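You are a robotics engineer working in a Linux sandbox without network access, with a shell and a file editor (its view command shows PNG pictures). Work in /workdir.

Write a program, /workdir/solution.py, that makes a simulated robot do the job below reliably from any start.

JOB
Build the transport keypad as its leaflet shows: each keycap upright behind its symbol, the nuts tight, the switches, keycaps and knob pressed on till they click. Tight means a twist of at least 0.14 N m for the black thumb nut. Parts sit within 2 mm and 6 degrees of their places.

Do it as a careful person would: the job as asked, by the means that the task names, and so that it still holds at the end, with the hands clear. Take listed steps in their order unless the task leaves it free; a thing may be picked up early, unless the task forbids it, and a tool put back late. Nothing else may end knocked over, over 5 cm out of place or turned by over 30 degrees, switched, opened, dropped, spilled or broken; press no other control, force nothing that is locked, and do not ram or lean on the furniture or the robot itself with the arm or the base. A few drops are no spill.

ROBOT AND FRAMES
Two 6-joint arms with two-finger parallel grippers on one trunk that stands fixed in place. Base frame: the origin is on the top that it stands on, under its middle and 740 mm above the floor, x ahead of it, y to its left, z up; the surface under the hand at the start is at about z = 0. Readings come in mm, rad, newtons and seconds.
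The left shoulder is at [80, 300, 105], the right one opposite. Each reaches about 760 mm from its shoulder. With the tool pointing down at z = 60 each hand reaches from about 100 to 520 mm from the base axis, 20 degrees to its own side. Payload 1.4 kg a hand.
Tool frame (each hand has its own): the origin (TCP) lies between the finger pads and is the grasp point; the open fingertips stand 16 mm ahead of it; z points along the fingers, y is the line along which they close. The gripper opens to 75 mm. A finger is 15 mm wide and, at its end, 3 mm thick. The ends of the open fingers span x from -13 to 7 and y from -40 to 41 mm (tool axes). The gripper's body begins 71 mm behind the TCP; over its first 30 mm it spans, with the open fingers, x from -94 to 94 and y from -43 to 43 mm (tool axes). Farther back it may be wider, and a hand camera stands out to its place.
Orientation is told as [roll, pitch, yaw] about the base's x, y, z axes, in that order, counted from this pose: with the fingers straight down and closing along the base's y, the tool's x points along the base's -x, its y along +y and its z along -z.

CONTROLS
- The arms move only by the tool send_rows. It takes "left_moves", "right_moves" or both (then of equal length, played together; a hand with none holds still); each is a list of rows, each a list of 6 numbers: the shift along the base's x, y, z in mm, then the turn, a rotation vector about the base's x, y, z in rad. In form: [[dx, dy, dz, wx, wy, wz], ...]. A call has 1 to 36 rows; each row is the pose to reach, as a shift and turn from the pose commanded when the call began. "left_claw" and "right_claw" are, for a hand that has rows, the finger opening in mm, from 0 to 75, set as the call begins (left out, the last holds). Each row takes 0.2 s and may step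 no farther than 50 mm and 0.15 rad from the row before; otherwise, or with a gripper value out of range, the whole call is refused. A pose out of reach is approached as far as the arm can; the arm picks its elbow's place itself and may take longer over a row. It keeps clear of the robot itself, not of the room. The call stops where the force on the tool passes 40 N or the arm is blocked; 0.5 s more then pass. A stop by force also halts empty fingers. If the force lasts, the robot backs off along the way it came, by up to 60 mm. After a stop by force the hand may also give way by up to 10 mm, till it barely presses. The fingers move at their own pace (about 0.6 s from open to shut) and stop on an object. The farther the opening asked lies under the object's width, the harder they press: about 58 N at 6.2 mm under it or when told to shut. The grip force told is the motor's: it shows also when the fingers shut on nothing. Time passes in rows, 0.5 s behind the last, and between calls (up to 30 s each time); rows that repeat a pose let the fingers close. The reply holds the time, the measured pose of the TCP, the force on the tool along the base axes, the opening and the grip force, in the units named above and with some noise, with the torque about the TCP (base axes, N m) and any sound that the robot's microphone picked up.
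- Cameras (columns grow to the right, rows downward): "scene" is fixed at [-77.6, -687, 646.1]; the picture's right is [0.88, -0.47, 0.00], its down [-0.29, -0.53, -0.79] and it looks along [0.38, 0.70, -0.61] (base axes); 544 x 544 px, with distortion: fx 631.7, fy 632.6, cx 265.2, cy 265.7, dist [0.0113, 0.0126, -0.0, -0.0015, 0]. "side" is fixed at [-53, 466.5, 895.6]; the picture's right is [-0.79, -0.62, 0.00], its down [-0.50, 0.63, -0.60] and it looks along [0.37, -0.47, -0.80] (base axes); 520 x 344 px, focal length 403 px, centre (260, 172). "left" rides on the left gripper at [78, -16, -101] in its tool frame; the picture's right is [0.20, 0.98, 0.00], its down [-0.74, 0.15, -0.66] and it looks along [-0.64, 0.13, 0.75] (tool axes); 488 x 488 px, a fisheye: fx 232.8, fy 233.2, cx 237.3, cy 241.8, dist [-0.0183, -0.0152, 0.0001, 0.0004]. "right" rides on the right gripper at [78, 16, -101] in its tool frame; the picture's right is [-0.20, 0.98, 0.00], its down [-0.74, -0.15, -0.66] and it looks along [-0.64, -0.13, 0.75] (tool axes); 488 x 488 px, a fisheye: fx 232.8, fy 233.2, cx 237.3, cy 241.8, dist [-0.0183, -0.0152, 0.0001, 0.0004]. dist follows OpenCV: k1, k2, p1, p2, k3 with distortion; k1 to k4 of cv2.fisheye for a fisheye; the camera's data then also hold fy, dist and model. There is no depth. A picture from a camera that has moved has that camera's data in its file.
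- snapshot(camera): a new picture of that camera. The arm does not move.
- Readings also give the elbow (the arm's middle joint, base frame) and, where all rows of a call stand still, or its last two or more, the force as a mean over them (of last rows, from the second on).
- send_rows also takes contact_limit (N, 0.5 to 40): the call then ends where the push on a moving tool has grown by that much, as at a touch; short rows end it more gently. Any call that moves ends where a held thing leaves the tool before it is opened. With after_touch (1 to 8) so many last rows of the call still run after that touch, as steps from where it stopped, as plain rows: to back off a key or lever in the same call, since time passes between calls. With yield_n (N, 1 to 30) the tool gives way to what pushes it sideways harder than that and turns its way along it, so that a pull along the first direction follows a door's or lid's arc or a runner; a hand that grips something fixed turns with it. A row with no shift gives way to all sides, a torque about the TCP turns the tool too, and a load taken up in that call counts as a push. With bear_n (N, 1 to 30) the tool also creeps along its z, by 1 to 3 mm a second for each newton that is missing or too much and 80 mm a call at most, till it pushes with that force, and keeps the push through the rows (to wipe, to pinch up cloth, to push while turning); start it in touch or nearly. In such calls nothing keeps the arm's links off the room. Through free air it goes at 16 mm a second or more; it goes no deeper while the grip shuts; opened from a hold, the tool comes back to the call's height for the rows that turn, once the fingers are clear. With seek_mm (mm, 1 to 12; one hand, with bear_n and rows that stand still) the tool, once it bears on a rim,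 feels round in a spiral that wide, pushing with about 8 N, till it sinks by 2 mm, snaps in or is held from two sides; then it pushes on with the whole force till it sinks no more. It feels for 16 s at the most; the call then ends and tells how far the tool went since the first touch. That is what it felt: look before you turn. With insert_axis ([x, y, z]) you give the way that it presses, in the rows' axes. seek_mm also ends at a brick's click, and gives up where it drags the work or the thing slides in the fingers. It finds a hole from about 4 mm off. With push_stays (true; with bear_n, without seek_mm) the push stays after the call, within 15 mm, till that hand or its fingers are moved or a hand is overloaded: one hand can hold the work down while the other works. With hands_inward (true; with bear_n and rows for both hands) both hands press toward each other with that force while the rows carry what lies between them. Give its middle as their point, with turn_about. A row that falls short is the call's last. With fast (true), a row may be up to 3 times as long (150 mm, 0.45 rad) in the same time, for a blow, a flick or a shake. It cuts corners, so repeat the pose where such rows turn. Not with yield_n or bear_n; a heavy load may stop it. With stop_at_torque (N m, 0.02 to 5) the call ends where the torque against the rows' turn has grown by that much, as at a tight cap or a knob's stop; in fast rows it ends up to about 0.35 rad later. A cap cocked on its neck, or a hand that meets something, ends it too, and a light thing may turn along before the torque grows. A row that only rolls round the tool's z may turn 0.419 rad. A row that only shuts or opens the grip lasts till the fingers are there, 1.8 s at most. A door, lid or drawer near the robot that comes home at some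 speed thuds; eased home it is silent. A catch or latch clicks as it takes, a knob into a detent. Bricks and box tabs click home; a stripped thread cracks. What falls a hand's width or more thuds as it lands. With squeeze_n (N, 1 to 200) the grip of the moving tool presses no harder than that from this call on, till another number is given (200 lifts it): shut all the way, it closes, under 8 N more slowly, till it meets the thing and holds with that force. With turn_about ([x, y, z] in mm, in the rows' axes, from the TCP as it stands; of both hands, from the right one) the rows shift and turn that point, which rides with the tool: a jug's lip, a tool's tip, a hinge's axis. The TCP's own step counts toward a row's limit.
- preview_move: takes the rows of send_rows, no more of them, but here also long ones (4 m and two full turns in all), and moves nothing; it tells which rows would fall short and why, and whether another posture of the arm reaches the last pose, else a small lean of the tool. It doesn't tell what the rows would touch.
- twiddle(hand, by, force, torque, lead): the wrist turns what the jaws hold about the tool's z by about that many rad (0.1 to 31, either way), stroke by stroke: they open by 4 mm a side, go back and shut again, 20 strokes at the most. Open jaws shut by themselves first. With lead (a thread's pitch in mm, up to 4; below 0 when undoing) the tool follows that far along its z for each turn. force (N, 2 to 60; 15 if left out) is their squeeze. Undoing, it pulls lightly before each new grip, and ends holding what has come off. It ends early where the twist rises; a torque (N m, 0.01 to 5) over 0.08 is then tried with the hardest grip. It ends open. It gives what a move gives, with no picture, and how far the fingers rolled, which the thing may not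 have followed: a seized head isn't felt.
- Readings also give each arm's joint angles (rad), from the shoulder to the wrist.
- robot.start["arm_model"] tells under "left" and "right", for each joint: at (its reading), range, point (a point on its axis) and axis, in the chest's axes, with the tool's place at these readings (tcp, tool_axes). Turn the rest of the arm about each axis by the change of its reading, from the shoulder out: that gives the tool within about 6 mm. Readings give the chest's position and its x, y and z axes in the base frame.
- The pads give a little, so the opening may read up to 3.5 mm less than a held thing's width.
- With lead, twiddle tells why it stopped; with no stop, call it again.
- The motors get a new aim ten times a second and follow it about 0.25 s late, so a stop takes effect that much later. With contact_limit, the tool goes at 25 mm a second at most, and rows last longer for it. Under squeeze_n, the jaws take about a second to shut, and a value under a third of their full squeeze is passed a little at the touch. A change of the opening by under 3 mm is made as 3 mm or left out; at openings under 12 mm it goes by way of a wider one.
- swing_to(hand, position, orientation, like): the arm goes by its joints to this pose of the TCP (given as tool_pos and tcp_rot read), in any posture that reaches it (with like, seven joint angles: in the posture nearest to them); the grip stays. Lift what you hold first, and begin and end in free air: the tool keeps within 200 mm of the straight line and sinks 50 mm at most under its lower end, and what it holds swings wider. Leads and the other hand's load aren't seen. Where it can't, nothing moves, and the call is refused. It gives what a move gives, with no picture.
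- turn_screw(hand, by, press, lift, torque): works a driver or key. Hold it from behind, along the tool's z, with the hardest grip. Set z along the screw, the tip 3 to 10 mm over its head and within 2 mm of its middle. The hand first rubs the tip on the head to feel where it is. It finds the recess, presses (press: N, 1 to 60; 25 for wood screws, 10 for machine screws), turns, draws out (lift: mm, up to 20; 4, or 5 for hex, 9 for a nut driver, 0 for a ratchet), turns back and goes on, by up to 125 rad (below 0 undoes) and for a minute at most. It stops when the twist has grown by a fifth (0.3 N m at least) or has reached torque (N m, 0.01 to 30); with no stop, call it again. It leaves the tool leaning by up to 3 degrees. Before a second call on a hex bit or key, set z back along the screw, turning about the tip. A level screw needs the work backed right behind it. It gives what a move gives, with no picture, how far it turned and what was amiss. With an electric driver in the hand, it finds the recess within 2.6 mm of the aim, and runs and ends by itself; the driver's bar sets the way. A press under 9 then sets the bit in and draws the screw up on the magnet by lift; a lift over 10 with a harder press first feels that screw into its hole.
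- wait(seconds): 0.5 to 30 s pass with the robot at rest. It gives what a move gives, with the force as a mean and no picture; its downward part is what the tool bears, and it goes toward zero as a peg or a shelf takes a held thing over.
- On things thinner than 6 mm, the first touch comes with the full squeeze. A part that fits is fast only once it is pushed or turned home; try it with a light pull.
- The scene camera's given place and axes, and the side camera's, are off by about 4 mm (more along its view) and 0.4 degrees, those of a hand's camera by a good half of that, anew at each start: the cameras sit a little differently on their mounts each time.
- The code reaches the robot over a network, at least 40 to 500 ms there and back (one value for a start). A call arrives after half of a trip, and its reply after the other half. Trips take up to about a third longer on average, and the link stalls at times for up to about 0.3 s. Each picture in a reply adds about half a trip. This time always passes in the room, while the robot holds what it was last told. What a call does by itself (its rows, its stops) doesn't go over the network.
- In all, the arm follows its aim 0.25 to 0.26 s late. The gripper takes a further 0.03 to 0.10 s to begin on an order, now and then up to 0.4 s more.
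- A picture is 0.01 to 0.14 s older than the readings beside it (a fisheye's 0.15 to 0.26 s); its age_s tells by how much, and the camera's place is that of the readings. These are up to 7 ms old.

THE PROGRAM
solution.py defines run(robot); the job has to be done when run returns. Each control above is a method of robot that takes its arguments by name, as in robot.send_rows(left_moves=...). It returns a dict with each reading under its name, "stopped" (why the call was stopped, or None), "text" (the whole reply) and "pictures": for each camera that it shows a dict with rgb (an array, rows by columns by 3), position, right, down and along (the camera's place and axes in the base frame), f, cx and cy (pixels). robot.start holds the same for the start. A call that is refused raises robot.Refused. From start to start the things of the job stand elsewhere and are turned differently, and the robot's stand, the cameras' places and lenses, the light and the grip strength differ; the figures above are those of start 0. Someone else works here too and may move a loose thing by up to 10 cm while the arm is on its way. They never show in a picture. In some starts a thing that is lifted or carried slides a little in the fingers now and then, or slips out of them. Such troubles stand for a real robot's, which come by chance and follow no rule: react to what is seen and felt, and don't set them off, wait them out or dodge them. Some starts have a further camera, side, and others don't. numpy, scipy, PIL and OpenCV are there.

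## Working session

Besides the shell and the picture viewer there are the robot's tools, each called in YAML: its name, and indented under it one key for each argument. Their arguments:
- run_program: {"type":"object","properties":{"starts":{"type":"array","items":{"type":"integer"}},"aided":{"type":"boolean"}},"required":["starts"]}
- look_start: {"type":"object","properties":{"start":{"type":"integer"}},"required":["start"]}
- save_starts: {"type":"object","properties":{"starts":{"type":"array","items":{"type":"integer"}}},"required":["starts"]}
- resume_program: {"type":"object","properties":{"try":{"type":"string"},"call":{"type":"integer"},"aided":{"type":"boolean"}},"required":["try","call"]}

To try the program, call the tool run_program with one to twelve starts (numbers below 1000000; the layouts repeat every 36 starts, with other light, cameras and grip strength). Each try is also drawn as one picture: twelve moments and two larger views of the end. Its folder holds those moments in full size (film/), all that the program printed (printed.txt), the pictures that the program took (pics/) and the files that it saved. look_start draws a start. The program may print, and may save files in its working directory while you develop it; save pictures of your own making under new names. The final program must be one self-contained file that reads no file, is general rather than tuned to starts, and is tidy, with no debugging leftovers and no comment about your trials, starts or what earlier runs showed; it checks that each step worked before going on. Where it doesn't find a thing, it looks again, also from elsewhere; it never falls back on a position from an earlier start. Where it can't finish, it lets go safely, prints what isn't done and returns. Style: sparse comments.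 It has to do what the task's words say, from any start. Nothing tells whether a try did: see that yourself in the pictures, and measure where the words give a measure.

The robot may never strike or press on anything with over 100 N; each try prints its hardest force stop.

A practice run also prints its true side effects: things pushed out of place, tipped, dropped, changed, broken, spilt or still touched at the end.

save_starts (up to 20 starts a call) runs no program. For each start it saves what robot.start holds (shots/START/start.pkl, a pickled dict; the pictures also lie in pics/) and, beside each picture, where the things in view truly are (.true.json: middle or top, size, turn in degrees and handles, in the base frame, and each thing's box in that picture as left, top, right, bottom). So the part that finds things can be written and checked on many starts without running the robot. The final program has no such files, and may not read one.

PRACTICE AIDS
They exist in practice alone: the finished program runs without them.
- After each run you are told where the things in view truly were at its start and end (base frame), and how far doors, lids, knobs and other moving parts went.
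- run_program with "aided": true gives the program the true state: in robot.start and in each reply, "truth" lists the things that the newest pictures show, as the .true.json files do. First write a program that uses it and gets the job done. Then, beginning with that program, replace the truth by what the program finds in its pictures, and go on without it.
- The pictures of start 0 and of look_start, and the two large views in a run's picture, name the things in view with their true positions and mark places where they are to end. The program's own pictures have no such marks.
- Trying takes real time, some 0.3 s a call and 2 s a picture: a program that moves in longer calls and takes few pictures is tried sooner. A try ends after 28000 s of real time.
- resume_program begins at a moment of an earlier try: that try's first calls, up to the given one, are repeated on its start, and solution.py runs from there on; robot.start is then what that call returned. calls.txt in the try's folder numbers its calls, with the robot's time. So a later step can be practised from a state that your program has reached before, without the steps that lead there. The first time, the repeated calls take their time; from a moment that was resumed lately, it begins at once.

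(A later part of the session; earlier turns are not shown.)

View /workdir/v/a.png

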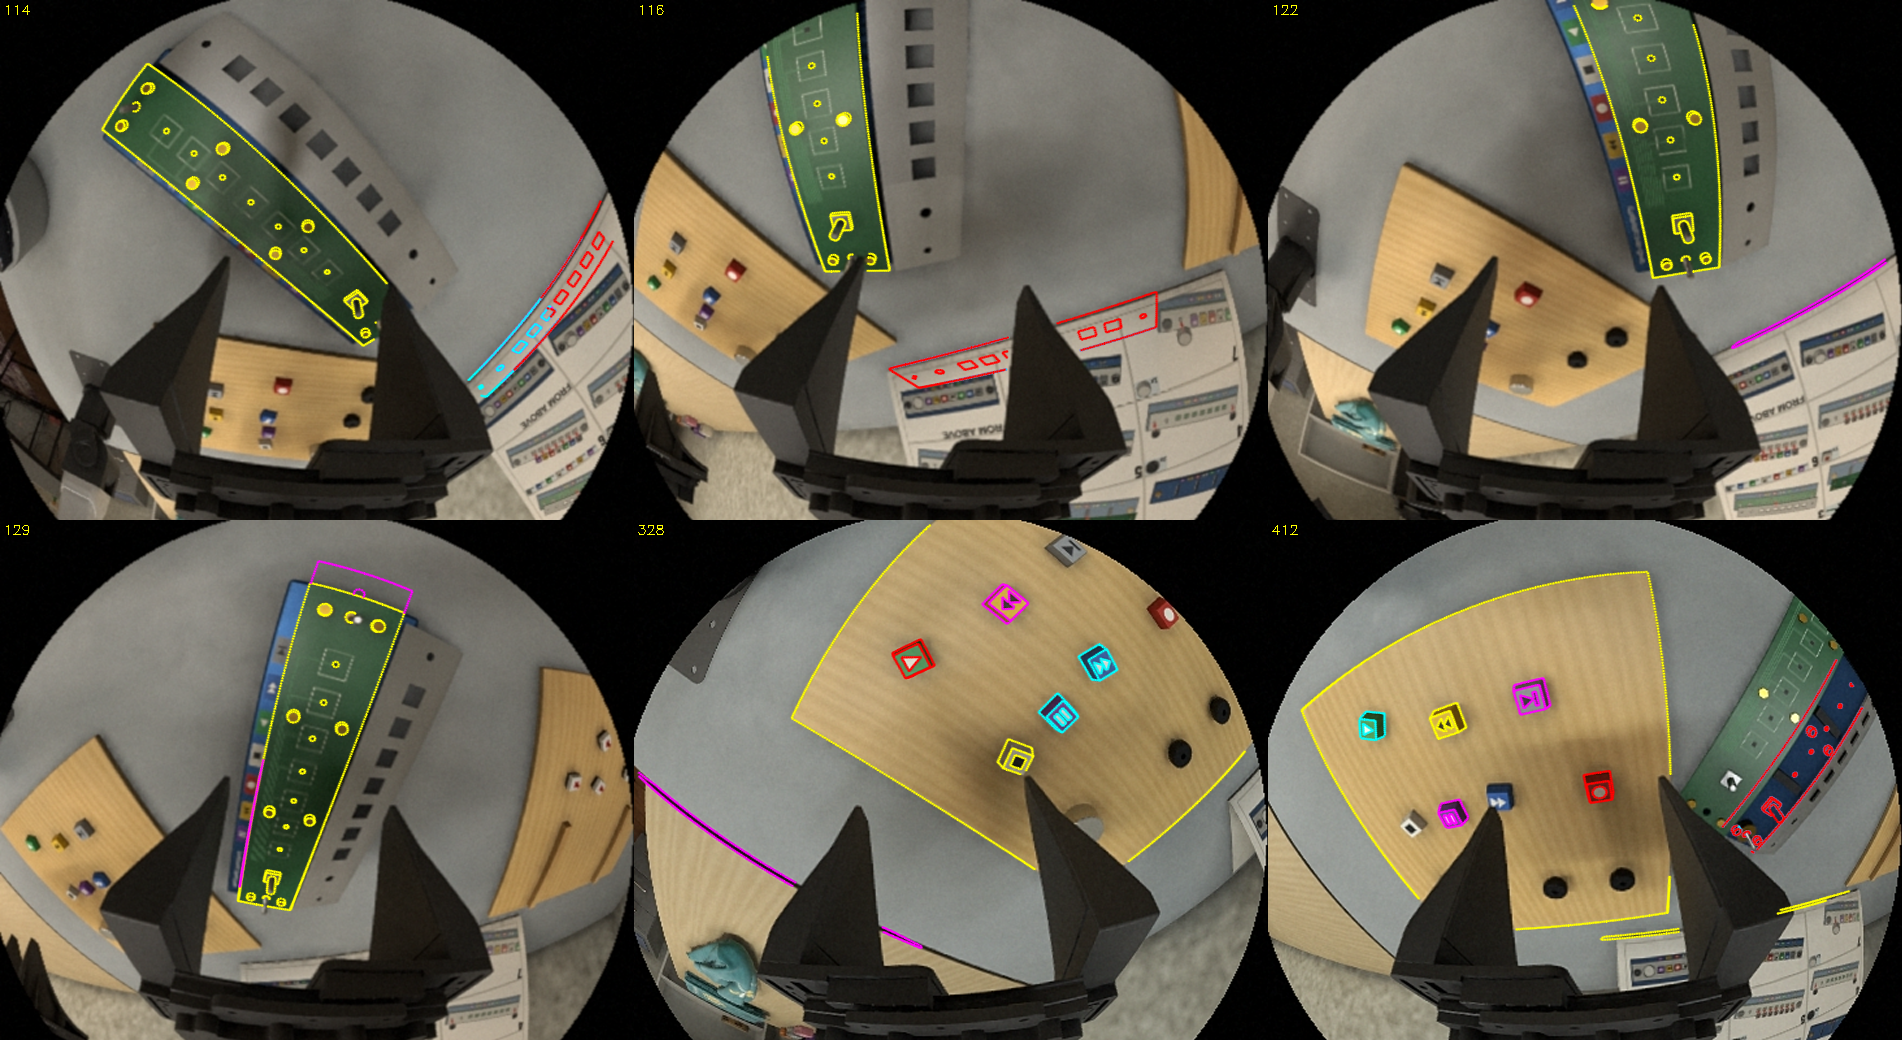

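```bash
cd /workdir && wc -l src/*.py && cat src/a_geo.py src/a_zdev.py src/c_cam.py src/d_parts.py
```

```text
  104 src/a_geo.py
    4 src/a_zdev.py
   41 src/b_kin.py
  243 src/c_cam.py
   97 src/d_parts.py
  169 src/e_map.py
  167 src/f_arm.py
  297 src/g_see.py
  353 src/h_plan.py
  456 src/i_job.py
 1931 total
"""Builds the transport keypad: circuit board, switch plate, nuts, switches, keycaps, knob."""
import contextlib
import copy
import itertools
from functools import cached_property

import cv2
import numpy as np
from numpy.linalg import inv
from scipy import ndimage
from scipy.spatial.transform import Rotation

# ---------------------------------------------------------------- geometry

DOWN = np.diag([-1., 1., -1.])
DEG = np.pi / 180


def rx(a):
    c, s = np.cos(a), np.sin(a)
    return np.array([[1, 0, 0], [0, c, -s], [0, s, c]])


def ry(a):
    c, s = np.cos(a), np.sin(a)
    return np.array([[c, 0, s], [0, 1, 0], [-s, 0, c]])


def rz(a):
    c, s = np.cos(a), np.sin(a)
    return np.array([[c, -s, 0], [s, c, 0], [0, 0, 1]])


def se3(R, p):
    T = np.eye(4)
    T[:3, :3], T[:3, 3] = R, p
    return T


def at(x=0., y=0., z=0., yaw=0.):
    """An upright pose; arrays give a stack of them."""
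    T = np.zeros(np.broadcast(x, y, z, yaw).shape + (4, 4)) + np.eye(4)
    T[..., 0, 0] = T[..., 1, 1] = np.cos(yaw)
    T[..., 0, 1], T[..., 1, 0] = -np.sin(yaw), np.sin(yaw)
    T[..., 0, 3], T[..., 1, 3], T[..., 2, 3] = x, y, z
    return T


def down(x=0., y=0., z=0., yaw=0.):
    return at(x, y, z, yaw) @ se3(DOWN, (0, 0, 0))


def up(T, height):
    return at(z=height) @ T


def apply(T, P):
    P = np.asarray(P, float)
    return P @ np.swapaxes(T[..., :3, :3], -1, -2) + (T[..., None, :3, 3] if P.ndim > 1 else T[..., :3, 3])


def turn(w):
    return Rotation.from_rotvec(np.array(w, float)).as_matrix()


def rotvec(R):
    return Rotation.from_matrix(R).as_rotvec()


def twist(v):
    return se3(turn(v[3:6]), v[:3])


def untwist(T):
    return np.r_[T[:3, 3], rotvec(T[:3, :3])]


def yaw_of(T):
    return np.arctan2(T[..., 1, 0], T[..., 0, 0])


def tilt_of(T):
    return np.arccos(np.clip(abs(T[..., 2, 2]), 0, 1))


def wrap(a, period=2 * np.pi):
    return (a + period / 2) % period - period / 2


def norm(v):
    return np.linalg.norm(v, axis=-1)


def unit(v):
    return v / (norm(v)[..., None] + 1e-12)


def carry(T):
    """Takes a small motion given in the axes T is placed in to T's own axes."""
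    R, A = T[:3, :3].T, np.zeros((6, 6))
    A[:3, :3] = A[3:, 3:] = R
    A[:3, 3:] = R @ np.cross(np.eye(3), T[:3, 3]).T
    return A



def note(*words):
    pass
# ---------------------------------------------------------------- cameras and shapes

class Picture:
    def __init__(self, data):
        self.rgb = np.asarray(data['rgb'])[..., :3].astype(np.float32)
        self.f = np.array([data['f'], data.get('fy', data['f'])])
        self.c = np.array([data['cx'], data['cy']])
        self.model, self.k = data.get('model'), data.get('dist')
        u, _, vt = np.linalg.svd(np.array([data['right'], data['down'], data['along']]).T)
        self.T = se3(u @ vt, data['position'])

    def pixel(self, P):
        P = np.asarray(P, float)
        if self.model == 'fisheye':
            r = np.hypot(P[..., 0], P[..., 1]) + 1e-9
            t = np.arctan2(r, P[..., 2])
            return P[..., :2] * (t * self.bulge(t) / r)[..., None] * self.f + self.c
        m = P[..., :2] / np.maximum(P[..., 2:], 1e-3)
        if self.model:
            k1, k2, p1, p2, k3 = self.k
            x, y = m[..., 0], m[..., 1]
            s = np.minimum(x * x + y * y, 2)
            g = 1 + s * (k1 + s * (k2 + s * k3))
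            m = np.stack([x * g + 2 * p1 * x * y + p2 * (s + 2 * x * x),
                          y * g + p1 * (s + 2 * y * y) + 2 * p2 * x * y], -1)
        return m * self.f + self.c

    def bulge(self, t):
        s, k = np.minimum(t * t, 2.5), self.k
        return 1 + s * (k[0] + s * (k[1] + s * (k[2] + s * k[3])))

    def ray(self, uv):
        m = (np.asarray(uv, float) - self.c) / self.f
        if self.model != 'fisheye':
            v = np.concatenate([m, np.ones_like(m[..., :1])], -1)
            for _ in range(3):
                v[..., :2] += (uv - self.pixel(v)) / self.f
            return unit(v)
        t = d = norm(m) + 1e-9
        for _ in range(6):
            t = d / self.bulge(t)
        return np.concatenate([m * (np.sin(t) / d)[..., None], np.cos(t)[..., None]], -1)

    def inside(self, uv, margin=3):
        h, w = self.rgb.shape[:2]
        ok = (uv > margin).all(-1) & (uv < np.array([w, h]) - 1 - margin).all(-1)
        if self.model == 'fisheye':
            ok &= norm(uv - self.c) < RIM - margin
        return ok

    @cached_property
    def gradient(self):
        soft = cv2.GaussianBlur(self.rgb, (0, 0), 0.7)
        level = cv2.GaussianBlur(self.rgb, (0, 0), 4) + 30
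        return [cv2.Sobel(soft, -1, 1 - a, a, scale=1 / 8) / level for a in (0, 1)]

    def sample(self, uv, image=None):
        uv = np.ascontiguousarray(uv, np.float32)
        return cv2.remap(self.rgb if image is None else image, uv[..., 0], uv[..., 1], cv2.INTER_LINEAR)


RIM = 244
ANY = (np.nan,) * 3
HIDDEN = (-1., -1., -1.)


def rect(w, d, x=0., y=0., cut=0.):
    a, b = w / 2, d / 2
    if not cut:
        return np.array([(a, -b), (a, b), (-a, b), (-a, -b)]) + (x, y)
    return np.array([(a - cut, -b), (a, cut - b), (a, b - cut), (a - cut, b),
                     (cut - a, b), (-a, b - cut), (-a, cut - b), (cut - a, -b)]) + (x, y)


def disc(d, x=0., y=0., n=16):
    a = np.arange(n) * 2 * np.pi / n
    return np.stack([np.cos(a), np.sin(a)], 1) * d / (1 + np.cos(np.pi / n)) + (x, y)


class Solid:
    """A convex body through stacked outlines [(outline, z), ...]."""

    def __init__(self, colour, *rings, side=None, crease=False, weight=1.):
        V = np.array([np.c_[o, np.broadcast_to(z, len(o))] for o, z in rings], float)
        m, n = V.shape[:2]
        nxt, i = np.roll(V, -1, 1), np.arange(n)
        N = unit(np.cross(nxt[:-1] + nxt[1:] - V[:-1] - V[1:], V[1:] + nxt[1:] - V[:-1] - nxt[:-1])).reshape(-1, 3)
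        self.N = np.vstack([N, (0, 0, -1), (0, 0, 1)])
        self.d = (self.N @ V.reshape(-1, 3).T).max(1)
        band = [np.full(n, len(N))] + [k * n + i for k in range(m - 1)] + [np.full(n, len(N) + 1)]
        self.A = np.vstack([V.reshape(-1, 3), V[:-1].reshape(-1, 3)])
        self.B = np.vstack([nxt.reshape(-1, 3), V[1:].reshape(-1, 3)])
        self.F = np.vstack([np.c_[band[k], band[k + 1]] for k in range(m)]
                           + [np.c_[np.roll(b, 1), b] for b in band[1:-1]])
        self.crease = crease & (self.F[:, 1] == len(N) + 1)
        self.colour, self.weight = np.array(colour), weight
        self.colours = self.lit()
        if side is not None:
            self.colours[:-1] = side
        self.centre = V.reshape(-1, 3).mean(0)
        self.radius = norm(V - self.centre).max() + 1e-3

    def lit(self):
        return self.colour * (0.5 + 0.5 * np.clip(self.N[:, 2:], 0, 1))

    def moved(self, T):
        s = copy.copy(self)
        s.A, s.B, s.centre, s.N = apply(T, s.A), apply(T, s.B), apply(T, s.centre), s.N @ T[:3, :3].T
        s.d, s.colours = s.d + s.N @ T[:3, 3], s.lit()
        return s


def prism(colour, outline, z0, z1, **kw):
    return Solid(colour, (outline, z0), (outline, z1), **kw)


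def decal(colour, outline, z, **kw):
    return prism(colour, outline, z, z + 0.03, side=colour, **kw)


def cast(scene, rays, ground=ANY):
    """Distance, colour and scene index of what each camera ray meets first."""
    far = np.full(len(rays), np.inf)
    colour = np.tile(np.array(ground, float), (len(rays), 1))
    owner = np.full(len(rays), -1)
    for index, (shape, T) in enumerate(scene):
        eye, D = inv(T)[:3, 3], rays @ T[:3, :3]
        for s in shape:
            c = s.centre - eye
            k = np.nonzero(c @ c - np.maximum(D @ c, 0) ** 2 < s.radius ** 2)[0]
            if not len(k):
                continue
            slope = D[k] @ s.N.T
            t = (s.d - s.N @ eye) / np.where(abs(slope) < 1e-9, 1e-9, slope)
            enter = np.where(slope <= -1e-9, t, -np.inf)
            face, t0 = enter.argmax(1), enter.max(1)
            hit = (t0 <= np.where(slope > -1e-9, t, np.inf).min(1)) & (t0 > 0) & (t0 < far[k])
            k = k[hit]
            far[k], colour[k], owner[k] = t0[hit], s.colours[face[hit]], index
    return far, colour, owner


def contour(pic, shape, T, others=(), ground=ANY, step=2.5):
    """Visible edge points of a shape: place, picture normal, expected colour step, weight."""
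    eye = inv(T)[:3, 3]
    A, B, W, ids = [], [], [], []
    for n, s in enumerate(shape):
        front = (s.N @ eye > s.d)[s.F]
        k = np.nonzero((front[:, 0] != front[:, 1]) | (s.crease & front[:, 1]))[0] if s.weight else []
        A.append(s.A[k]), B.append(s.B[k]), W.append(np.full(len(k), s.weight)), ids.append(np.c_[[n] * len(k), k])
    A, B, W, ids = np.vstack(A), np.vstack(B), np.concatenate(W), np.vstack(ids)
    length = np.minimum(norm(pic.pixel(apply(T, A)) - pic.pixel(apply(T, B))), 500)
    count = np.where(length > 0.7, np.maximum(np.round(length / step), 1), 0).astype(int)
    e = np.repeat(np.arange(len(A)), count)
    t = (np.arange(len(e)) - np.repeat(np.cumsum(count) - count, count) + 0.5) / count[e]
    P = A[e] + (B - A)[e] * t[:, None]
    Pc = apply(T, P)
    uv = pic.pixel(Pc)
    along = unit(pic.pixel(apply(T, P + 0.1 * unit(B - A)[e])) - uv)
    normal = along[:, ::-1] * (1, -1)
    k = np.nonzero(pic.inside(uv) & (Pc[:, 2] > 0))[0]
    rays = np.vstack([unit(Pc[k]), pic.ray(uv[k] + 0.8 * normal[k]), pic.ray(uv[k] - 0.8 * normal[k])])
    far, colour, _ = cast([(shape, T), *others], rays, ground)
    colour = colour.reshape(3, -1, 3)
    jump = np.log((colour[1] + 20) / (colour[2] + 20))
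    seen = (far[:len(k)] > norm(Pc[k]) - 0.5) & ~(colour[1:, :, 0] < 0).any(0) & ~(norm(jump) < 0.15)
    jump = unit(jump - 0.5 * jump.mean(1, keepdims=True))
    k = k[seen]
    weight = (W * np.minimum(length / np.maximum(count, 1) / step, 1))[e]
    pic.ids = np.c_[ids[e], t][k]
    return P[k], normal[k], jump[seen], weight[k]


def find_edges(pic, uv, normal, jump, reach):
    """Offset along each normal to the best matching edge, and that edge's strength."""
    s = np.arange(-reach - 1.5, reach + 1.51, 0.5)
    line = uv[:, None] + normal[:, None] * s[:, None]
    along = (normal[:, ::-1] * (1, -1))[:, None]
    profile = (pic.sample(line) + pic.sample(line + 0.8 * along) + pic.sample(line - 0.8 * along)) / 3
    profile /= profile.mean(1, keepdims=True) + 30
    g = profile[:, 4:] - profile[:, :-4] + 0.6 * (profile[:, 3:-1] - profile[:, 1:-3])
    s = s[2:-2]
    g = np.where(np.isnan(jump[:, :1]), norm(g), np.einsum('nsc,nc->ns', g, jump))
    peak = (g[:, 1:-1] >= g[:, :-2]) & (g[:, 1:-1] > g[:, 2:]) & pic.inside(line[:, 3:-3], 2)
    merit = np.where(peak, np.sqrt(np.clip(g[:, 1:-1], 0, 1)) * np.exp(-0.7 * (s[1:-1] / reach) ** 2), 0)
    j, i = merit.argmax(1) + 1, np.arange(len(uv))
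    a, b, c = g[i, j - 1], g[i, j], g[i, j + 1]
    offset = s[j] + 0.25 * np.clip((a - c) / np.minimum(a - 2 * b + c, -1e-6), -1, 1)
    return offset, np.where(merit.max(1) > 0, b, 0)


def search(pic, shape, T, span, others=(), ground=ANY, grain=1.3):
    """Slides a shape by up to span in its own plane; gives the best match of its edges and the pose there."""
    P, normal, jump, w = contour(pic, shape, T, others, ground)
    if len(P) < 10:
        return 0., T
    k = slice(None, None, len(P) // 120 + 1)
    P, normal, jump, w = P[k], normal[k], jump[k], w[k]
    uv = pic.pixel(apply(T, P))
    slope = np.stack([pic.pixel(apply(T, P + a)) - uv for a in np.eye(3)[:2]])
    steps = np.minimum(np.ceil(span * np.median(norm(slope), 1) / grain), 25).astype(int)
    grid = np.stack(np.meshgrid(*[np.linspace(-span, span, 2 * n + 1) for n in steps]), -1).reshape(-1, 2)
    U = uv + np.tensordot(grid, slope, 1)
    g = sum(pic.sample(U, pic.gradient[a]) * normal[:, a, None].astype(np.float32) for a in (0, 1))
    match, unknown = np.einsum('mnc,nc->mn', g, jump.astype(np.float32)), np.isnan(jump[:, 0])
    match[:, unknown] = 0.7 * norm(g[:, unknown])
    score = np.tanh(match / 0.05) @ w / w.sum() * (1 - 0.08 * (norm(grid) / span) ** 2)
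    return score.max(), T @ at(*grid[score.argmax()])


class Fit:
    """Pose T of a shape in a camera's frame, pulled onto the picture's edges.

    slack is the prior spread of the pose about its first guess, in the shape's axes, as six sigmas or a covariance."""

    def __init__(self, pic, shape, T, slack, others=(), ground=ANY, reach=(6, 3, 2), start=None):
        prior = np.linalg.inv(covariance(slack))
        self.T, self.score, self.count = T if start is None else start, 0., 0.
        for r in reach:
            P, normal, jump, w = contour(pic, shape, self.T, others, ground)
            if len(P) < 6:
                self.score = self.count = 0.
                return
            uv = pic.pixel(apply(self.T, P))
            offset, strength = find_edges(pic, uv, normal, jump, r)
            goal = (uv * normal).sum(1) + offset
            trust = w * np.clip((strength - 0.06) / 0.25, 0, 1)
            for scale in np.geomspace(r, max(r / 4, 0.5), 4):
                Pc = apply(self.T, P)
                uv = pic.pixel(Pc)
                miss = goal - (uv * normal).sum(1)
                G = np.stack([((pic.pixel(Pc + 0.01 * a) - uv) * normal).sum(1) / 0.01 for a in self.T[:3, :3].T], 1)
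                J = np.c_[G, np.cross(P, G)]
                k = trust / (1 + (miss / scale) ** 2) ** 2 / 0.6 ** 2
                self.info = J.T @ (J * k[:, None])
                move = np.linalg.solve(self.info + prior, J.T @ (k * miss) - prior @ untwist(inv(T) @ self.T))
                self.T = self.T @ twist(move)
        self.pull = (self.info + prior) @ untwist(inv(T) @ self.T)
        self.count = (trust * np.exp(-0.5 * (miss / 0.8) ** 2)).sum()
        self.score = self.count / w.sum()
        self.detail = P, normal, goal, trust, miss, pic.ids



# ---------------------------------------------------------------- the parts

TABLE, WOOD, NAVY, GREEN = (130, 122, 115), (185, 142, 88), (40, 62, 95), (48, 78, 50)
BLACK, METAL = (32, 30, 28), (150, 147, 145)
BRASS, INK, CHALK, RED = (140, 95, 25), (55, 50, 42), (235, 218, 203), (180, 48, 40)
TIP = 16.
PITCH = 23
KEYS = [-87 + PITCH * i for i in range(7)]
STUDS, ENCODER = (-115, 115), 83
BASE_TOP, BOSS_TOP, BOARD_TOP, PLATE_TOP, STUD_TOP = 13, 20.6, 22.3, 27.6, 40
BOARD, SPACER, PLATE, FLANGE, TRAY_TOP, RAIL_TOP = 1.6, 3.7, 1.6, 4.45, 8, 18


def arrow(back, tip, half=4.65):
    return np.array([(back, half), (back, -half), (tip, 0)])[::1 if tip > back else -1]


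CAPS = {'grey': ((130, 124, 122), INK, [rect(1.8, 8.1, -3.55), arrow(4.35, -2.2, 4.1)]),
        'blue': ((64, 92, 146), CHALK, [arrow(5.4, 0.3), arrow(0.15, -5.2)]),
        'green': ((74, 136, 74), CHALK, [arrow(-3.8, 5.3, 4.4)]),
        'white': ((219, 204, 188), INK, [rect(7.85, 7.85)]),
        'red': ((173, 56, 47), CHALK, [disc(9.15)]),
        'yellow': ((212, 164, 55), INK, [arrow(-5.4, -0.3), arrow(-0.15, 5.2)]),
        'purple': ((116, 66, 128), CHALK, [rect(3, 8.6, -2.45), rect(3, 8.6, 2.45)])}


def fingers(width, grow=0.):
    """The gripper in tool axes; grown, it only hides what lies behind it."""
    colour = HIDDEN if grow else (45, 40, 36)
    shape = [prism(HIDDEN, rect(110, 200, -41), -120, -66, weight=0)]
    for side in (1, -1):
        rings = []
        for x0, x1, y0, y1, z in ((-5.3, 6.6, -0.35, 2.35, 14.1), (-28.3, 6.7, 0.3, 6.9, -12.4), (-62, 7.2, 3, 24.6, -56.4)):
            o = rect(x1 - x0 + 2 * grow, y1 - y0 + 2 * grow, (x0 + x1) / 2, (y0 + y1 + width) / 2)
            rings.append((o if side > 0 else (o * (1, -1))[::-1], z + grow))
        shape += [Solid(colour, rings[1], rings[0]), Solid(colour, rings[2], rings[1])]
    return shape


def base_shape():
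    wide, narrow = rect(260.5, 74, cut=1.6), rect(257.3, 70.8, cut=1.6)
    shape = [Solid(NAVY, (narrow, 3), (wide, 4.6), (wide, 11.4), (narrow, BASE_TOP))]
    shape += [prism(BLACK, rect(8, 36, x), BASE_TOP, 20) for x in (-60, 0, 60)]
    for x in STUDS:
        shape += [prism(BRASS, disc(18, x), BASE_TOP, BOSS_TOP, side=(25, 22, 12), crease=True),
                  Solid(ANY, (disc(4.4, x, n=8), BOSS_TOP), (disc(4.4, x, n=8), 39), (disc(2.8, x, n=8), STUD_TOP), weight=0.3)]
    return shape + [decal(cap[0], rect(16, 8.6, x, -30.2), BASE_TOP) for x, cap in zip(KEYS, CAPS.values())]


def board_shape():
    shape = [prism(GREEN, rect(256, 50), -BOARD, 0)]
    shape += [prism(BRASS, disc(6.5, x, y, 8), 0, SPACER, side=(22, 24, 10), crease=True)
              for x in (-115, -52.5, 16.5, 115) for y in (-14, 14)]
    shape += [decal(ANY, disc(6, x, n=12), 0) for x in STUDS] + [decal((25, 35, 28), disc(3.2, x, n=8), 0) for x in KEYS]
    return shape + [prism((120, 115, 110), rect(12, 12, ENCODER), 0, 2.8, side=(20, 30, 20), crease=True),
                    prism(ANY, disc(6, ENCODER, n=8), 2.8, 17, weight=0.3)]


def plate_shape(below=(105, 80, 50)):
    holes = [rect(14, 14, x) for x in KEYS] + [disc(5.5, x, n=12) for x in STUDS] + [disc(8, ENCODER, n=12)]
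    return [prism(METAL, rect(256, 50), -PLATE, 0)] + [decal(below, hole, 0) for hole in holes]


def tray_shape(rails):
    shape = [prism(WOOD, rect(308, 268), 0, TRAY_TOP, side=(135, 102, 62))]
    return shape + [prism(WOOD, rect(146, 8, 74, y), TRAY_TOP, RAIL_TOP, crease=True, weight=0.3) for y in rails]


def nut_shape():
    return [prism(BLACK, disc(14.2), 0, 4.5), prism(BLACK, disc(20.6), 4.5, 12.1)] + [decal((8, 8, 8), disc(5.2, n=8), z) for z in (-0.03, 12.1)]


def switch_shape():
    housing, light = rect(13.8, 13.8), (205, 200, 188)
    return [Solid(BLACK, (rect(8.5, 8.5), 0), (housing, 5), weight=0), prism((60, 52, 42), rect(15.7, 15.7), 5, 6.15, weight=0.5),
            prism(light, housing, 6.15, 10.6, side=(160, 152, 140), crease=True),
            Solid(light, (housing, 10.6), (rect(11.6, 11.6), 11.7), side=light, crease=True),
            prism(RED, rect(6, 6), 11.7, 12.5), prism(RED, rect(3, 3), 12.5, 15.15, weight=0.3)]


def cap_shape(colour, ink, symbol):
    return [Solid(colour, (rect(17.6, 17.6, cut=0.5), 0), (rect(14.75, 14.75, cut=0.5), 10), crease=True),
            decal(0.6 * np.array(colour), rect(4.2, 4.2), -0.03, weight=0.5)] + [decal(ink, o, 10.4) for o in symbol]


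def knob_shape():
    return [prism(ANY, disc(30, n=24), 0, 15.7, weight=0.3), decal(ANY, disc(30.8, n=24), 15.8)]


def shaded(shape):
    """A shape as it looks between the fingers, where its top is the darkest face."""
    shape = [copy.copy(s) for s in shape]
    for s in shape:
        s.colours = s.colour * np.where(s.N[:, 2:] > 0.9, 0.6, 1)
    return shape
```

```bash
cd /workdir && cat src/g_see.py
```

```text
# ---------------------------------------------------------------- measuring

ASKEW = (10, 10, 8, .2, .12, .1)
LARGE = {'base': ([BASE_TOP], LYING), 'board': ([18], ASKEW), 'plate': ([RAIL_TOP + PLATE], (10, 10, .3, .004, .004, .1))}
DROPPED = {'base': ([BASE_TOP + 3], ASKEW), 'board': ([6, 18, 32], ASKEW), 'plate': ([4, 18, 32], ASKEW)}
NEAR = 240


def tint(rgb):
    light = np.log(np.maximum(rgb, 0) + 10.)
    return light - light.mean(-1, keepdims=True)


def material(tints):
    return norm(tints[..., None, :] - tint(np.array([TABLE, WOOD, NAVY, GREEN]))).argmin(-1)


def colour_cast(pic):
    """How a camera tints the grey table top."""
    rgb = pic.rgb[20:240:3, 60:-60:3].reshape(-1, 3)
    tints, cast = tint(rgb[rgb.min(1) > 50]) - tint(TABLE), np.zeros(3)
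    for radius in (0.2, 0.15, 0.1):
        cast = np.median(np.vstack([tints[norm(tints - cast) < radius], cast]), 0)
    return cast


def local_mean(image, mask, sigma):
    """A picture blurred within a mask."""
    weight = np.broadcast_to(mask.T, image.T.shape).T * 1.
    return ndimage.gaussian_filter(image * weight, sigma) / (ndimage.gaussian_filter(weight, sigma) + 1e-9)


def roughness(thing, Z):
    """What no picture tells better: in a small thing, an error of size passes for distance."""
    coarse = 0.4 / thing.size[0]
    ray = np.r_[inv(Z)[:3, 3] * coarse, 0, 0, 0]
    return covariance(np.maximum(FLOOR, np.repeat([0, coarse], 3))) + np.outer(ray, ray)


class View:
    """One picture of a hand's camera, against which things are measured."""

    def __init__(self, arm, things, pic=None):
        self.arm, self.things, self.pic = arm, things, pic or arm.picture()

    @property
    def camera(self):
        return self.arm.pose @ self.arm.lens

    def scene(self, *without):
        to_camera = inv(self.camera)
        return [(fingers(self.arm.width, 1.2), inv(self.arm.lens))] + [
            (t.shape, to_camera @ t.pose) for t in self.things if t.known and t not in without]

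    def accept(self, H, fit, floor):
        blunt = inv(np.eye(6) + fit.info @ covariance(floor))
        self.arm.belief.update(H, blunt @ fit.info, blunt @ fit.pull)

    def fit_fingers(self):
        Z, P = inv(self.arm.lens), self.arm.belief.P
        H = np.zeros((6, len(P)))
        H[:, self.arm.slot][:, 30:] = -carry(Z)
        fit = Fit(self.pic, fingers(self.arm.width), Z, H @ P @ H.T + covariance(FLOOR), ground=(150, 130, 100), reach=(8, 4, 2))
        if fit.score > 0.5:
            self.accept(H, fit, FLOOR)

    def fit(self, thing, shifts=()):
        """The best fit of a thing near its expected place, or a clearly better one at shifts along its length."""
        Z = inv(self.camera) @ thing.pose
        H = thing.jacobian() - carry(Z) @ self.arm.camera_jacobian()
        S = H @ self.arm.belief.P @ H.T
        doubt, others = np.sqrt(np.diag(S)) * np.repeat([1, thing.size[0] / 2], 3), self.scene(thing)
        S = S + roughness(thing, Z)
        shape = shaded(thing.shape) if thing is self.arm.held and not thing.large else thing.shape
        start = search(self.pic, shape, Z, np.clip(3 * doubt[:2].max(), 4, 16 + 12 * thing.large), others, TABLE)[1]
        tries = [(start, (3, 2, 2))]
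        if thing.large and doubt.max() > 1.5:
            tries += [(T, (12, 8, 5, 3, 2)) for T in (start, Z)]
        fit = max((Fit(self.pic, shape, Z, S, others, TABLE, reach, T) for T, reach in tries), key=lambda f: f.count)
        loose = S + covariance((PITCH, 0, 0, 0, 0, 0))
        for rival in [Fit(self.pic, shape, Z, loose, others, TABLE, (3, 2, 2), fit.T @ at(x)) for x in shifts]:
            if rival.count * rival.score > 1.2 * fit.count * fit.score:
                fit = rival
        step = untwist(inv(Z) @ fit.T)
        fit.surprise = step @ np.linalg.solve(S, step)
        return H, fit

    def plates_on(self, thing):
        return [t for t in self.things if t.parent is thing and t.kind == 'plate']

    def see(self, thing, least=0.42):
        """Measure a thing. The base's edge is easily taken for its shadow's, so the plate on it comes first."""
        if any(self.measure(thing, plate, 0.65) for plate in self.plates_on(thing)):
            self.measure(thing, thing, least, (0,))
            return True
        return self.measure(thing, thing, least)

    def measure(self, thing, shown, least, scales=(0, 1, 15)):
        """Measure a thing by what shows of it, where it is expected or else as far off as it may have shifted."""
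        belief, enough = thing.belief, 12
        kept = belief.P.copy()
        for scale in scales:
            thing.loosen(scale * thing.play)
            H, fit = self.fit(shown, (-PITCH, PITCH) if thing.kind == 'base' and len(scales) > 1 else ())
            if fit.score > least and fit.count > enough and fit.surprise < 25:
                self.accept(H, fit, roughness(shown, inv(self.camera) @ shown.pose))
                return True
            if fit.surprise < 25:
                enough, least = max(enough, 1.3 * fit.count), max(least, 0.5)
        belief.P = kept
        return False

    def covers(self, thing):
        """Whether enough of a thing shows near by to judge it."""
        x, y = np.meshgrid(*[np.linspace(-0.4, 0.4, 5) * side for side in thing.size[:2]])
        P = apply(inv(self.camera) @ thing.pose, np.stack([x, y, 0 * x + 8 * (not thing.large)], -1).reshape(-1, 3))
        hidden = cast(self.scene(thing), unit(P))[0] < norm(P) - 15
        shows = self.pic.inside(self.pic.pixel(P), 10) & ~hidden & (norm(P) < NEAR + 110 * thing.large)
        return shows.mean() > (0.5 if thing.large else 0.9)

    def trial(self, thing, T, spread):
        """How a loose thing would fit if it lay near T; what is believed stays as it is."""
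        belief = thing.belief
        kept = thing.T, belief.P.copy()
        thing.put(T, spread)
        fit = self.fit(thing)[1]
        fit.count += sum(self.fit(plate)[1].count for plate in self.plates_on(thing))
        thing.T, belief.P = kept
        return fit

    def rivals(self, thing, T):
        """Poses in which a large thing looks much as it does at T."""
        if thing.kind not in LARGE:
            return [T]
        return [T @ at(k * PITCH, yaw=yaw) for k in (0, 1, -1, 2, -2)[:3 if thing.kind == 'base' else 5] for yaw in (0, np.pi)]

    def confirm(self, part):
        """See a loose part, making sure of its kind and of how it lies; it is lost if it isn't there."""
        if not part.large and part.trail and part.onward is None:
            lie, T = self.make_out(at(*part.T[:3, 3]), part.lies[:1], part.lies, part)
            if lie in part.lies[1:]:
                part.rest(lie)
                part.put(T, LYING)
        poses, merits, spread = [part.T], np.zeros(1), LYING
        if part.large:
            poses, spread = self.rivals(part, part.T), part.haunts[1]
            merits = np.array([self.trial(part, T, np.array(spread) / 3).count for T in poses])
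            merits[0] *= 1.02
        elif part.onward is None:
            fitted = self.camera @ self.trial(part, part.T, (2, 2, .5, .01, .01, .1)).T
            poses, merits = part.T @ part.quarters, -np.array([self.unlike(part, T) for T in fitted @ part.quarters])
            note('unlike', part.kind, -merits)
        if merits.argmax():
            part.put(poses[merits.argmax()], spread)
        if merits.max() > -0.5 and self.see(part):
            return True
        part.lose()
        return False

    def overhead(self, z, grain, far):
        """The picture laid onto a level plane: places, colours, and colours and heights as expected."""
        C, steps = self.camera, np.arange(-far, far, grain)
        P = np.stack(np.broadcast_arrays(C[0, 3] + steps, C[1, 3] + steps[:, None], z), -1)
        rays = unit(apply(inv(C), P))
        uv = self.pic.pixel(rays)
        depth, expected = np.full(P.shape[:2], np.inf), np.full(P.shape, -1.)
        k = self.pic.inside(uv) & (norm(P - C[:3, 3]) < np.hypot(far, C[2, 3]))
        depth[k], expected[k], _ = cast(self.scene(), rays[k], TABLE)
        height = np.maximum(C[2, 3] + (rays @ C[2, :3]) * depth, 0)
        return P, self.pic.sample(uv), expected, np.where(expected[..., 0] < 0, np.inf, height)

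    def rectangle(self, thing, z, within):
        """The pose at height z in which a large thing's outline best encloses its colour where that is unexplained, or None."""
        P, rgb, expected, height = self.overhead(z, 4, 480)
        own, shows = material(tint(thing.shape[0].colour)), height < z + 2
        evidence = np.where(material(tint(rgb) - self.arm.cast) == own, material(tint(expected)) != own, -1.)
        if thing.kind == 'plate':
            light = np.nan_to_num(np.log((rgb.mean(-1) + 10) / (expected.mean(-1) + 10)))
            evidence += (evidence == 0) * np.sign(light - local_mean(light, shows, 15) - 0.06)
        steps = np.arange(-10 - thing.size[0] // 6, 11 + thing.size[0] // 6) * 4
        best, covered = (0.4, None), any(t.parent is thing for t in self.things)
        for yaw in np.arange(-90, 90, 3) * DEG:
            edge = (abs(np.stack(np.meshgrid(steps, steps), -1) @ rz(yaw)[:2, :2]) - thing.size[:2] / 2).max(-1)
            inner, outer = (edge < 0) & (edge > -12 if covered else True), (edge > 4) & (edge < 16)
            match = cv2.filter2D(evidence * shows, -1, (inner / inner.sum() - outer / outer.sum()) / 2, borderType=cv2.BORDER_CONSTANT)
            if match.max() > best[0] and abs(yaw) < within:
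                best = match.max(), at(*P.reshape(-1, 3)[match.argmax(), :2], z - thing.shape[0].A[:, 2].max(), yaw)
        return best[1]

    def find_large(self, thing, heights, spread, within=np.inf):
        guesses = [self.rectangle(thing, z, within) for z in heights]
        poses = [T for guess in guesses if guess is not None for T in self.rivals(thing, guess)]
        if poses:
            thing.put(max(poses, key=lambda T: self.trial(thing, T, spread).count), spread)
            if not self.see(thing, 0.72 if thing.kind == 'plate' else 0.55):
                thing.T = None

    def spots(self):
        """Places, best first, where something small shows that is not known."""
        P, rgb, _, height = self.overhead(16, 2, 220)
        light = np.log(rgb + 10.) - np.log(cv2.medianBlur(rgb.astype(np.uint8), 25) + 10.)
        odd = norm(light - 0.7 * light.mean(-1, keepdims=True)) * ~ndimage.binary_dilation(height > TRAY_TOP + 1, iterations=2)
        odd = ndimage.gaussian_filter(np.minimum(odd, 0.35), 2.5)
        peaks = (odd == ndimage.maximum_filter(odd, 11)) & (odd > 0.1) & (norm(P - self.camera[:3, 3]) < NEAR)
        return P[peaks][np.argsort(-odd[peaks])]

    def strangeness(self, points, size):
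        """How much colours and corners that nothing known accounts for show round points; NaN where they are out of sight."""
        level, grain, eye = 25, 0.8, self.camera[:3, 3]
        P, rgb, expected, height = self.overhead(level, grain, 200)
        shows = (expected[..., 0] >= 0) & (abs(height - BASE_TOP) > 0.1)
        meant, light = np.log(np.where(shows[..., None], expected, rgb) + 20), np.log(cv2.GaussianBlur(rgb, (0, 0), 0.6) + 20)
        faces, odd = np.where(shows, np.round(4 * meant) @ (1, 30, 900), 0), light - cv2.GaussianBlur(meant, (0, 0), 1)
        for face in np.unique(faces):
            odd[faces == face] -= np.median(odd[faces == face], 0)
        grey = odd.mean(-1)
        colour = ndimage.grey_opening(np.clip(np.maximum(norm(odd - grey[..., None]) / 0.12 - 1, abs(grey) / 0.3 - 1.7), 0, 1) * shows, 3)
        slope, plain = np.stack(np.gradient(light.mean(-1)), -1), shows & (ndimage.morphological_gradient(faces, 7) == 0)
        u, v = np.moveaxis(unit(slope), -1, 0) * np.clip(norm(slope) / 0.02 - 0.5, 0, 1) * plain
        uu, vv, uv, colour = (cv2.GaussianBlur(a, (0, 0), 0.35 * size / grain) for a in (u * u, v * v, u * v, colour))
        strange = (uu + vv) / 2 - np.hypot((uu - vv) / 2, uv) + 0.3 * colour
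        places = (eye + (points - eye) * ((eye[2] - level) / (eye[2] - points[:, 2:])) - P[0, 0])[:, 1::-1].T / grain
        hidden = ndimage.map_coordinates(np.minimum(height, 999), places, order=0, cval=999) > points[:, 2] + 8
        return np.where(hidden, np.nan, ndimage.map_coordinates(strange, places, order=1))

    def unlike(self, thing, T, blur=0.):
        """How far the picture's colours lie from those of a small thing at T."""
        Z, steps = inv(self.camera) @ T, np.linspace(-7, 7, 19)
        rays = unit(apply(Z, np.stack(np.broadcast_arrays(steps, steps[:, None], min(thing.size[2], 15) - 1), -1)))
        _, colour, owner = cast([(thing.shape, Z), (fingers(self.arm.width, 1.2), inv(self.arm.lens))], rays.reshape(-1, 3))
        k = (owner == 0).reshape(rays.shape[:2])
        if k.mean() < 0.6:
            return np.inf
        soft = lambda rgb, sigma: local_mean(rgb, k, (sigma, sigma, 0))[k]
        seen, meant = self.pic.sample(self.pic.pixel(rays)), np.nan_to_num(colour, nan=125).reshape(rays.shape)
        light = np.log((soft(seen, blur) + 20).mean(1) / (soft(meant, np.hypot(norm(Z[:3, 3]) / 200, blur)) + 20).mean(1))
        hue = norm(tint(soft(seen, blur + 3)) - self.arm.cast - tint(soft(meant, blur + 3))).mean()
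        return hue + 0.5 * light.std() + 0.2 * max(abs(light.mean()) - 0.3, 0)

    def misfit(self, shape, T, centre, others):
        """How ill a small shape at T accounts for the patch of the picture round centre, whatever the light on its surroundings."""
        centre = apply(inv(self.camera), centre)
        steps = np.linspace(-17, 17, 33) * self.pic.f[0] / norm(centre)
        uv = self.pic.pixel(centre) + np.stack(np.meshgrid(steps, steps), -1)
        _, colour, owner = cast([(shape, inv(self.camera) @ T), *others], self.pic.ray(uv).reshape(-1, 3), TABLE)
        seen = self.pic.sample(uv).reshape(-1, 3) + 20
        meant = np.where(np.isnan(colour), seen.mean(1, keepdims=True), colour + 20) * np.exp(self.arm.cast)
        for index in np.unique(owner):
            gain = seen[owner == index] / meant[owner == index]
            meant[owner == index] *= np.median(gain, 0) if index else np.clip(np.median(gain.mean(1)), 0.6, 1.5)
        light = np.log(seen / ndimage.gaussian_filter(meant.reshape(uv.shape[:2] + (3,)), (1.2, 1.2, 0)).reshape(-1, 3))
        return norm(light - 0.5 * light.mean(1, keepdims=True)).mean()

    def matches(self, lie, place, others, period, most):
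        """The best fits of a small thing near a place, among its turns up to period."""
        yaws = np.arange(0, min(period, 2 * np.pi / lie.turns) - 0.01, np.pi / 8)
        scores, poses = zip(*(search(self.pic, lie.shape, Z, 6, others, TABLE) for Z in inv(self.camera) @ place @ at(yaw=yaws)))
        peaks = [k for k in np.argsort(scores)[::-1] if scores[k] >= max(np.roll(scores, 1)[k], np.roll(scores, -1)[k])]
        fits = [Fit(self.pic, lie.shape, poses[k], (3, 3, 1, .01, .01, .2), others, TABLE, (3, 2, 2)) for k in peaks[:most]]
        return [(fit.score, self.camera @ fit.T) for fit in fits]

    def upright_at(self, lies, place, others):
        """Merit, lie and pose of the upright part that most resembles what shows at a place."""
        rough, guesses = [self.unlike(lie, place, 6) for lie in lies], [(-1, None, place)]
        for lie in (lie for lie, o in zip(lies, rough) if o < min(min(rough) + 0.15, 0.5)):
            (score, T), = self.matches(lie, place, others, np.pi / 2, 1)
            guesses += [(0.3 * score - self.unlike(lie, pose), lie, pose) for pose in T @ lie.quarters]
        return max(guesses, key=lambda g: g[0])

    def make_out(self, place, uprights, lost, *without):
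        """The lie and pose of what shows at a place: an upright part, a lost one lying anyhow, or None."""
        others, centre = self.scene(*without), apply(place, (0, 0, 8))
        merit, lie, T = self.upright_at(uprights, place, others)
        lie = lie if merit > -0.2 else None
        if lost and merit < 0.05:
            guesses = [(min(1.8 * self.misfit([], place, centre, others), 0.38), lie, T)]
            for other in dict.fromkeys([*lost, lie or lost[0]]):
                guesses += [(self.misfit(other.shape, pose, centre, others) * (3 - score), other, pose)
                            for score, pose in self.matches(other, place, others, 2 * np.pi, 4)]
            _, lie, T = min(guesses, key=lambda g: g[0])
        note('spot', place[:3, 3].round(), merit, lie and (lie.size.round(), lie.shape[0].colour), yaw_of(T) / DEG)
        return lie, at(*T[:2, 3], place[2, 3], yaw_of(T))

    def find_small(self, parts, wanted, places):
        """Try each kind of part at every place, but for those where it has been sought in vain."""
        uprights = list(dict.fromkeys(part.lies[0] for part in parts))
        for place in places:
            missing = [p for p in wanted if p.T is None and not p.large and all(norm(q[:2] - place[:2, 3]) > 12 for q in p.trail[1:])]
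            if not missing:
                continue
            lie, T = self.make_out(place, uprights, [lie for p in missing if p.trail for lie in p.lies])
            for part in [p for p in missing if lie in p.lies][:1]:
                part.rest(lie)
                part.put(T, LYING)
                if not self.see(part) or norm((part.T - T)[:2, 3]) > 5:
                    part.T = None
```

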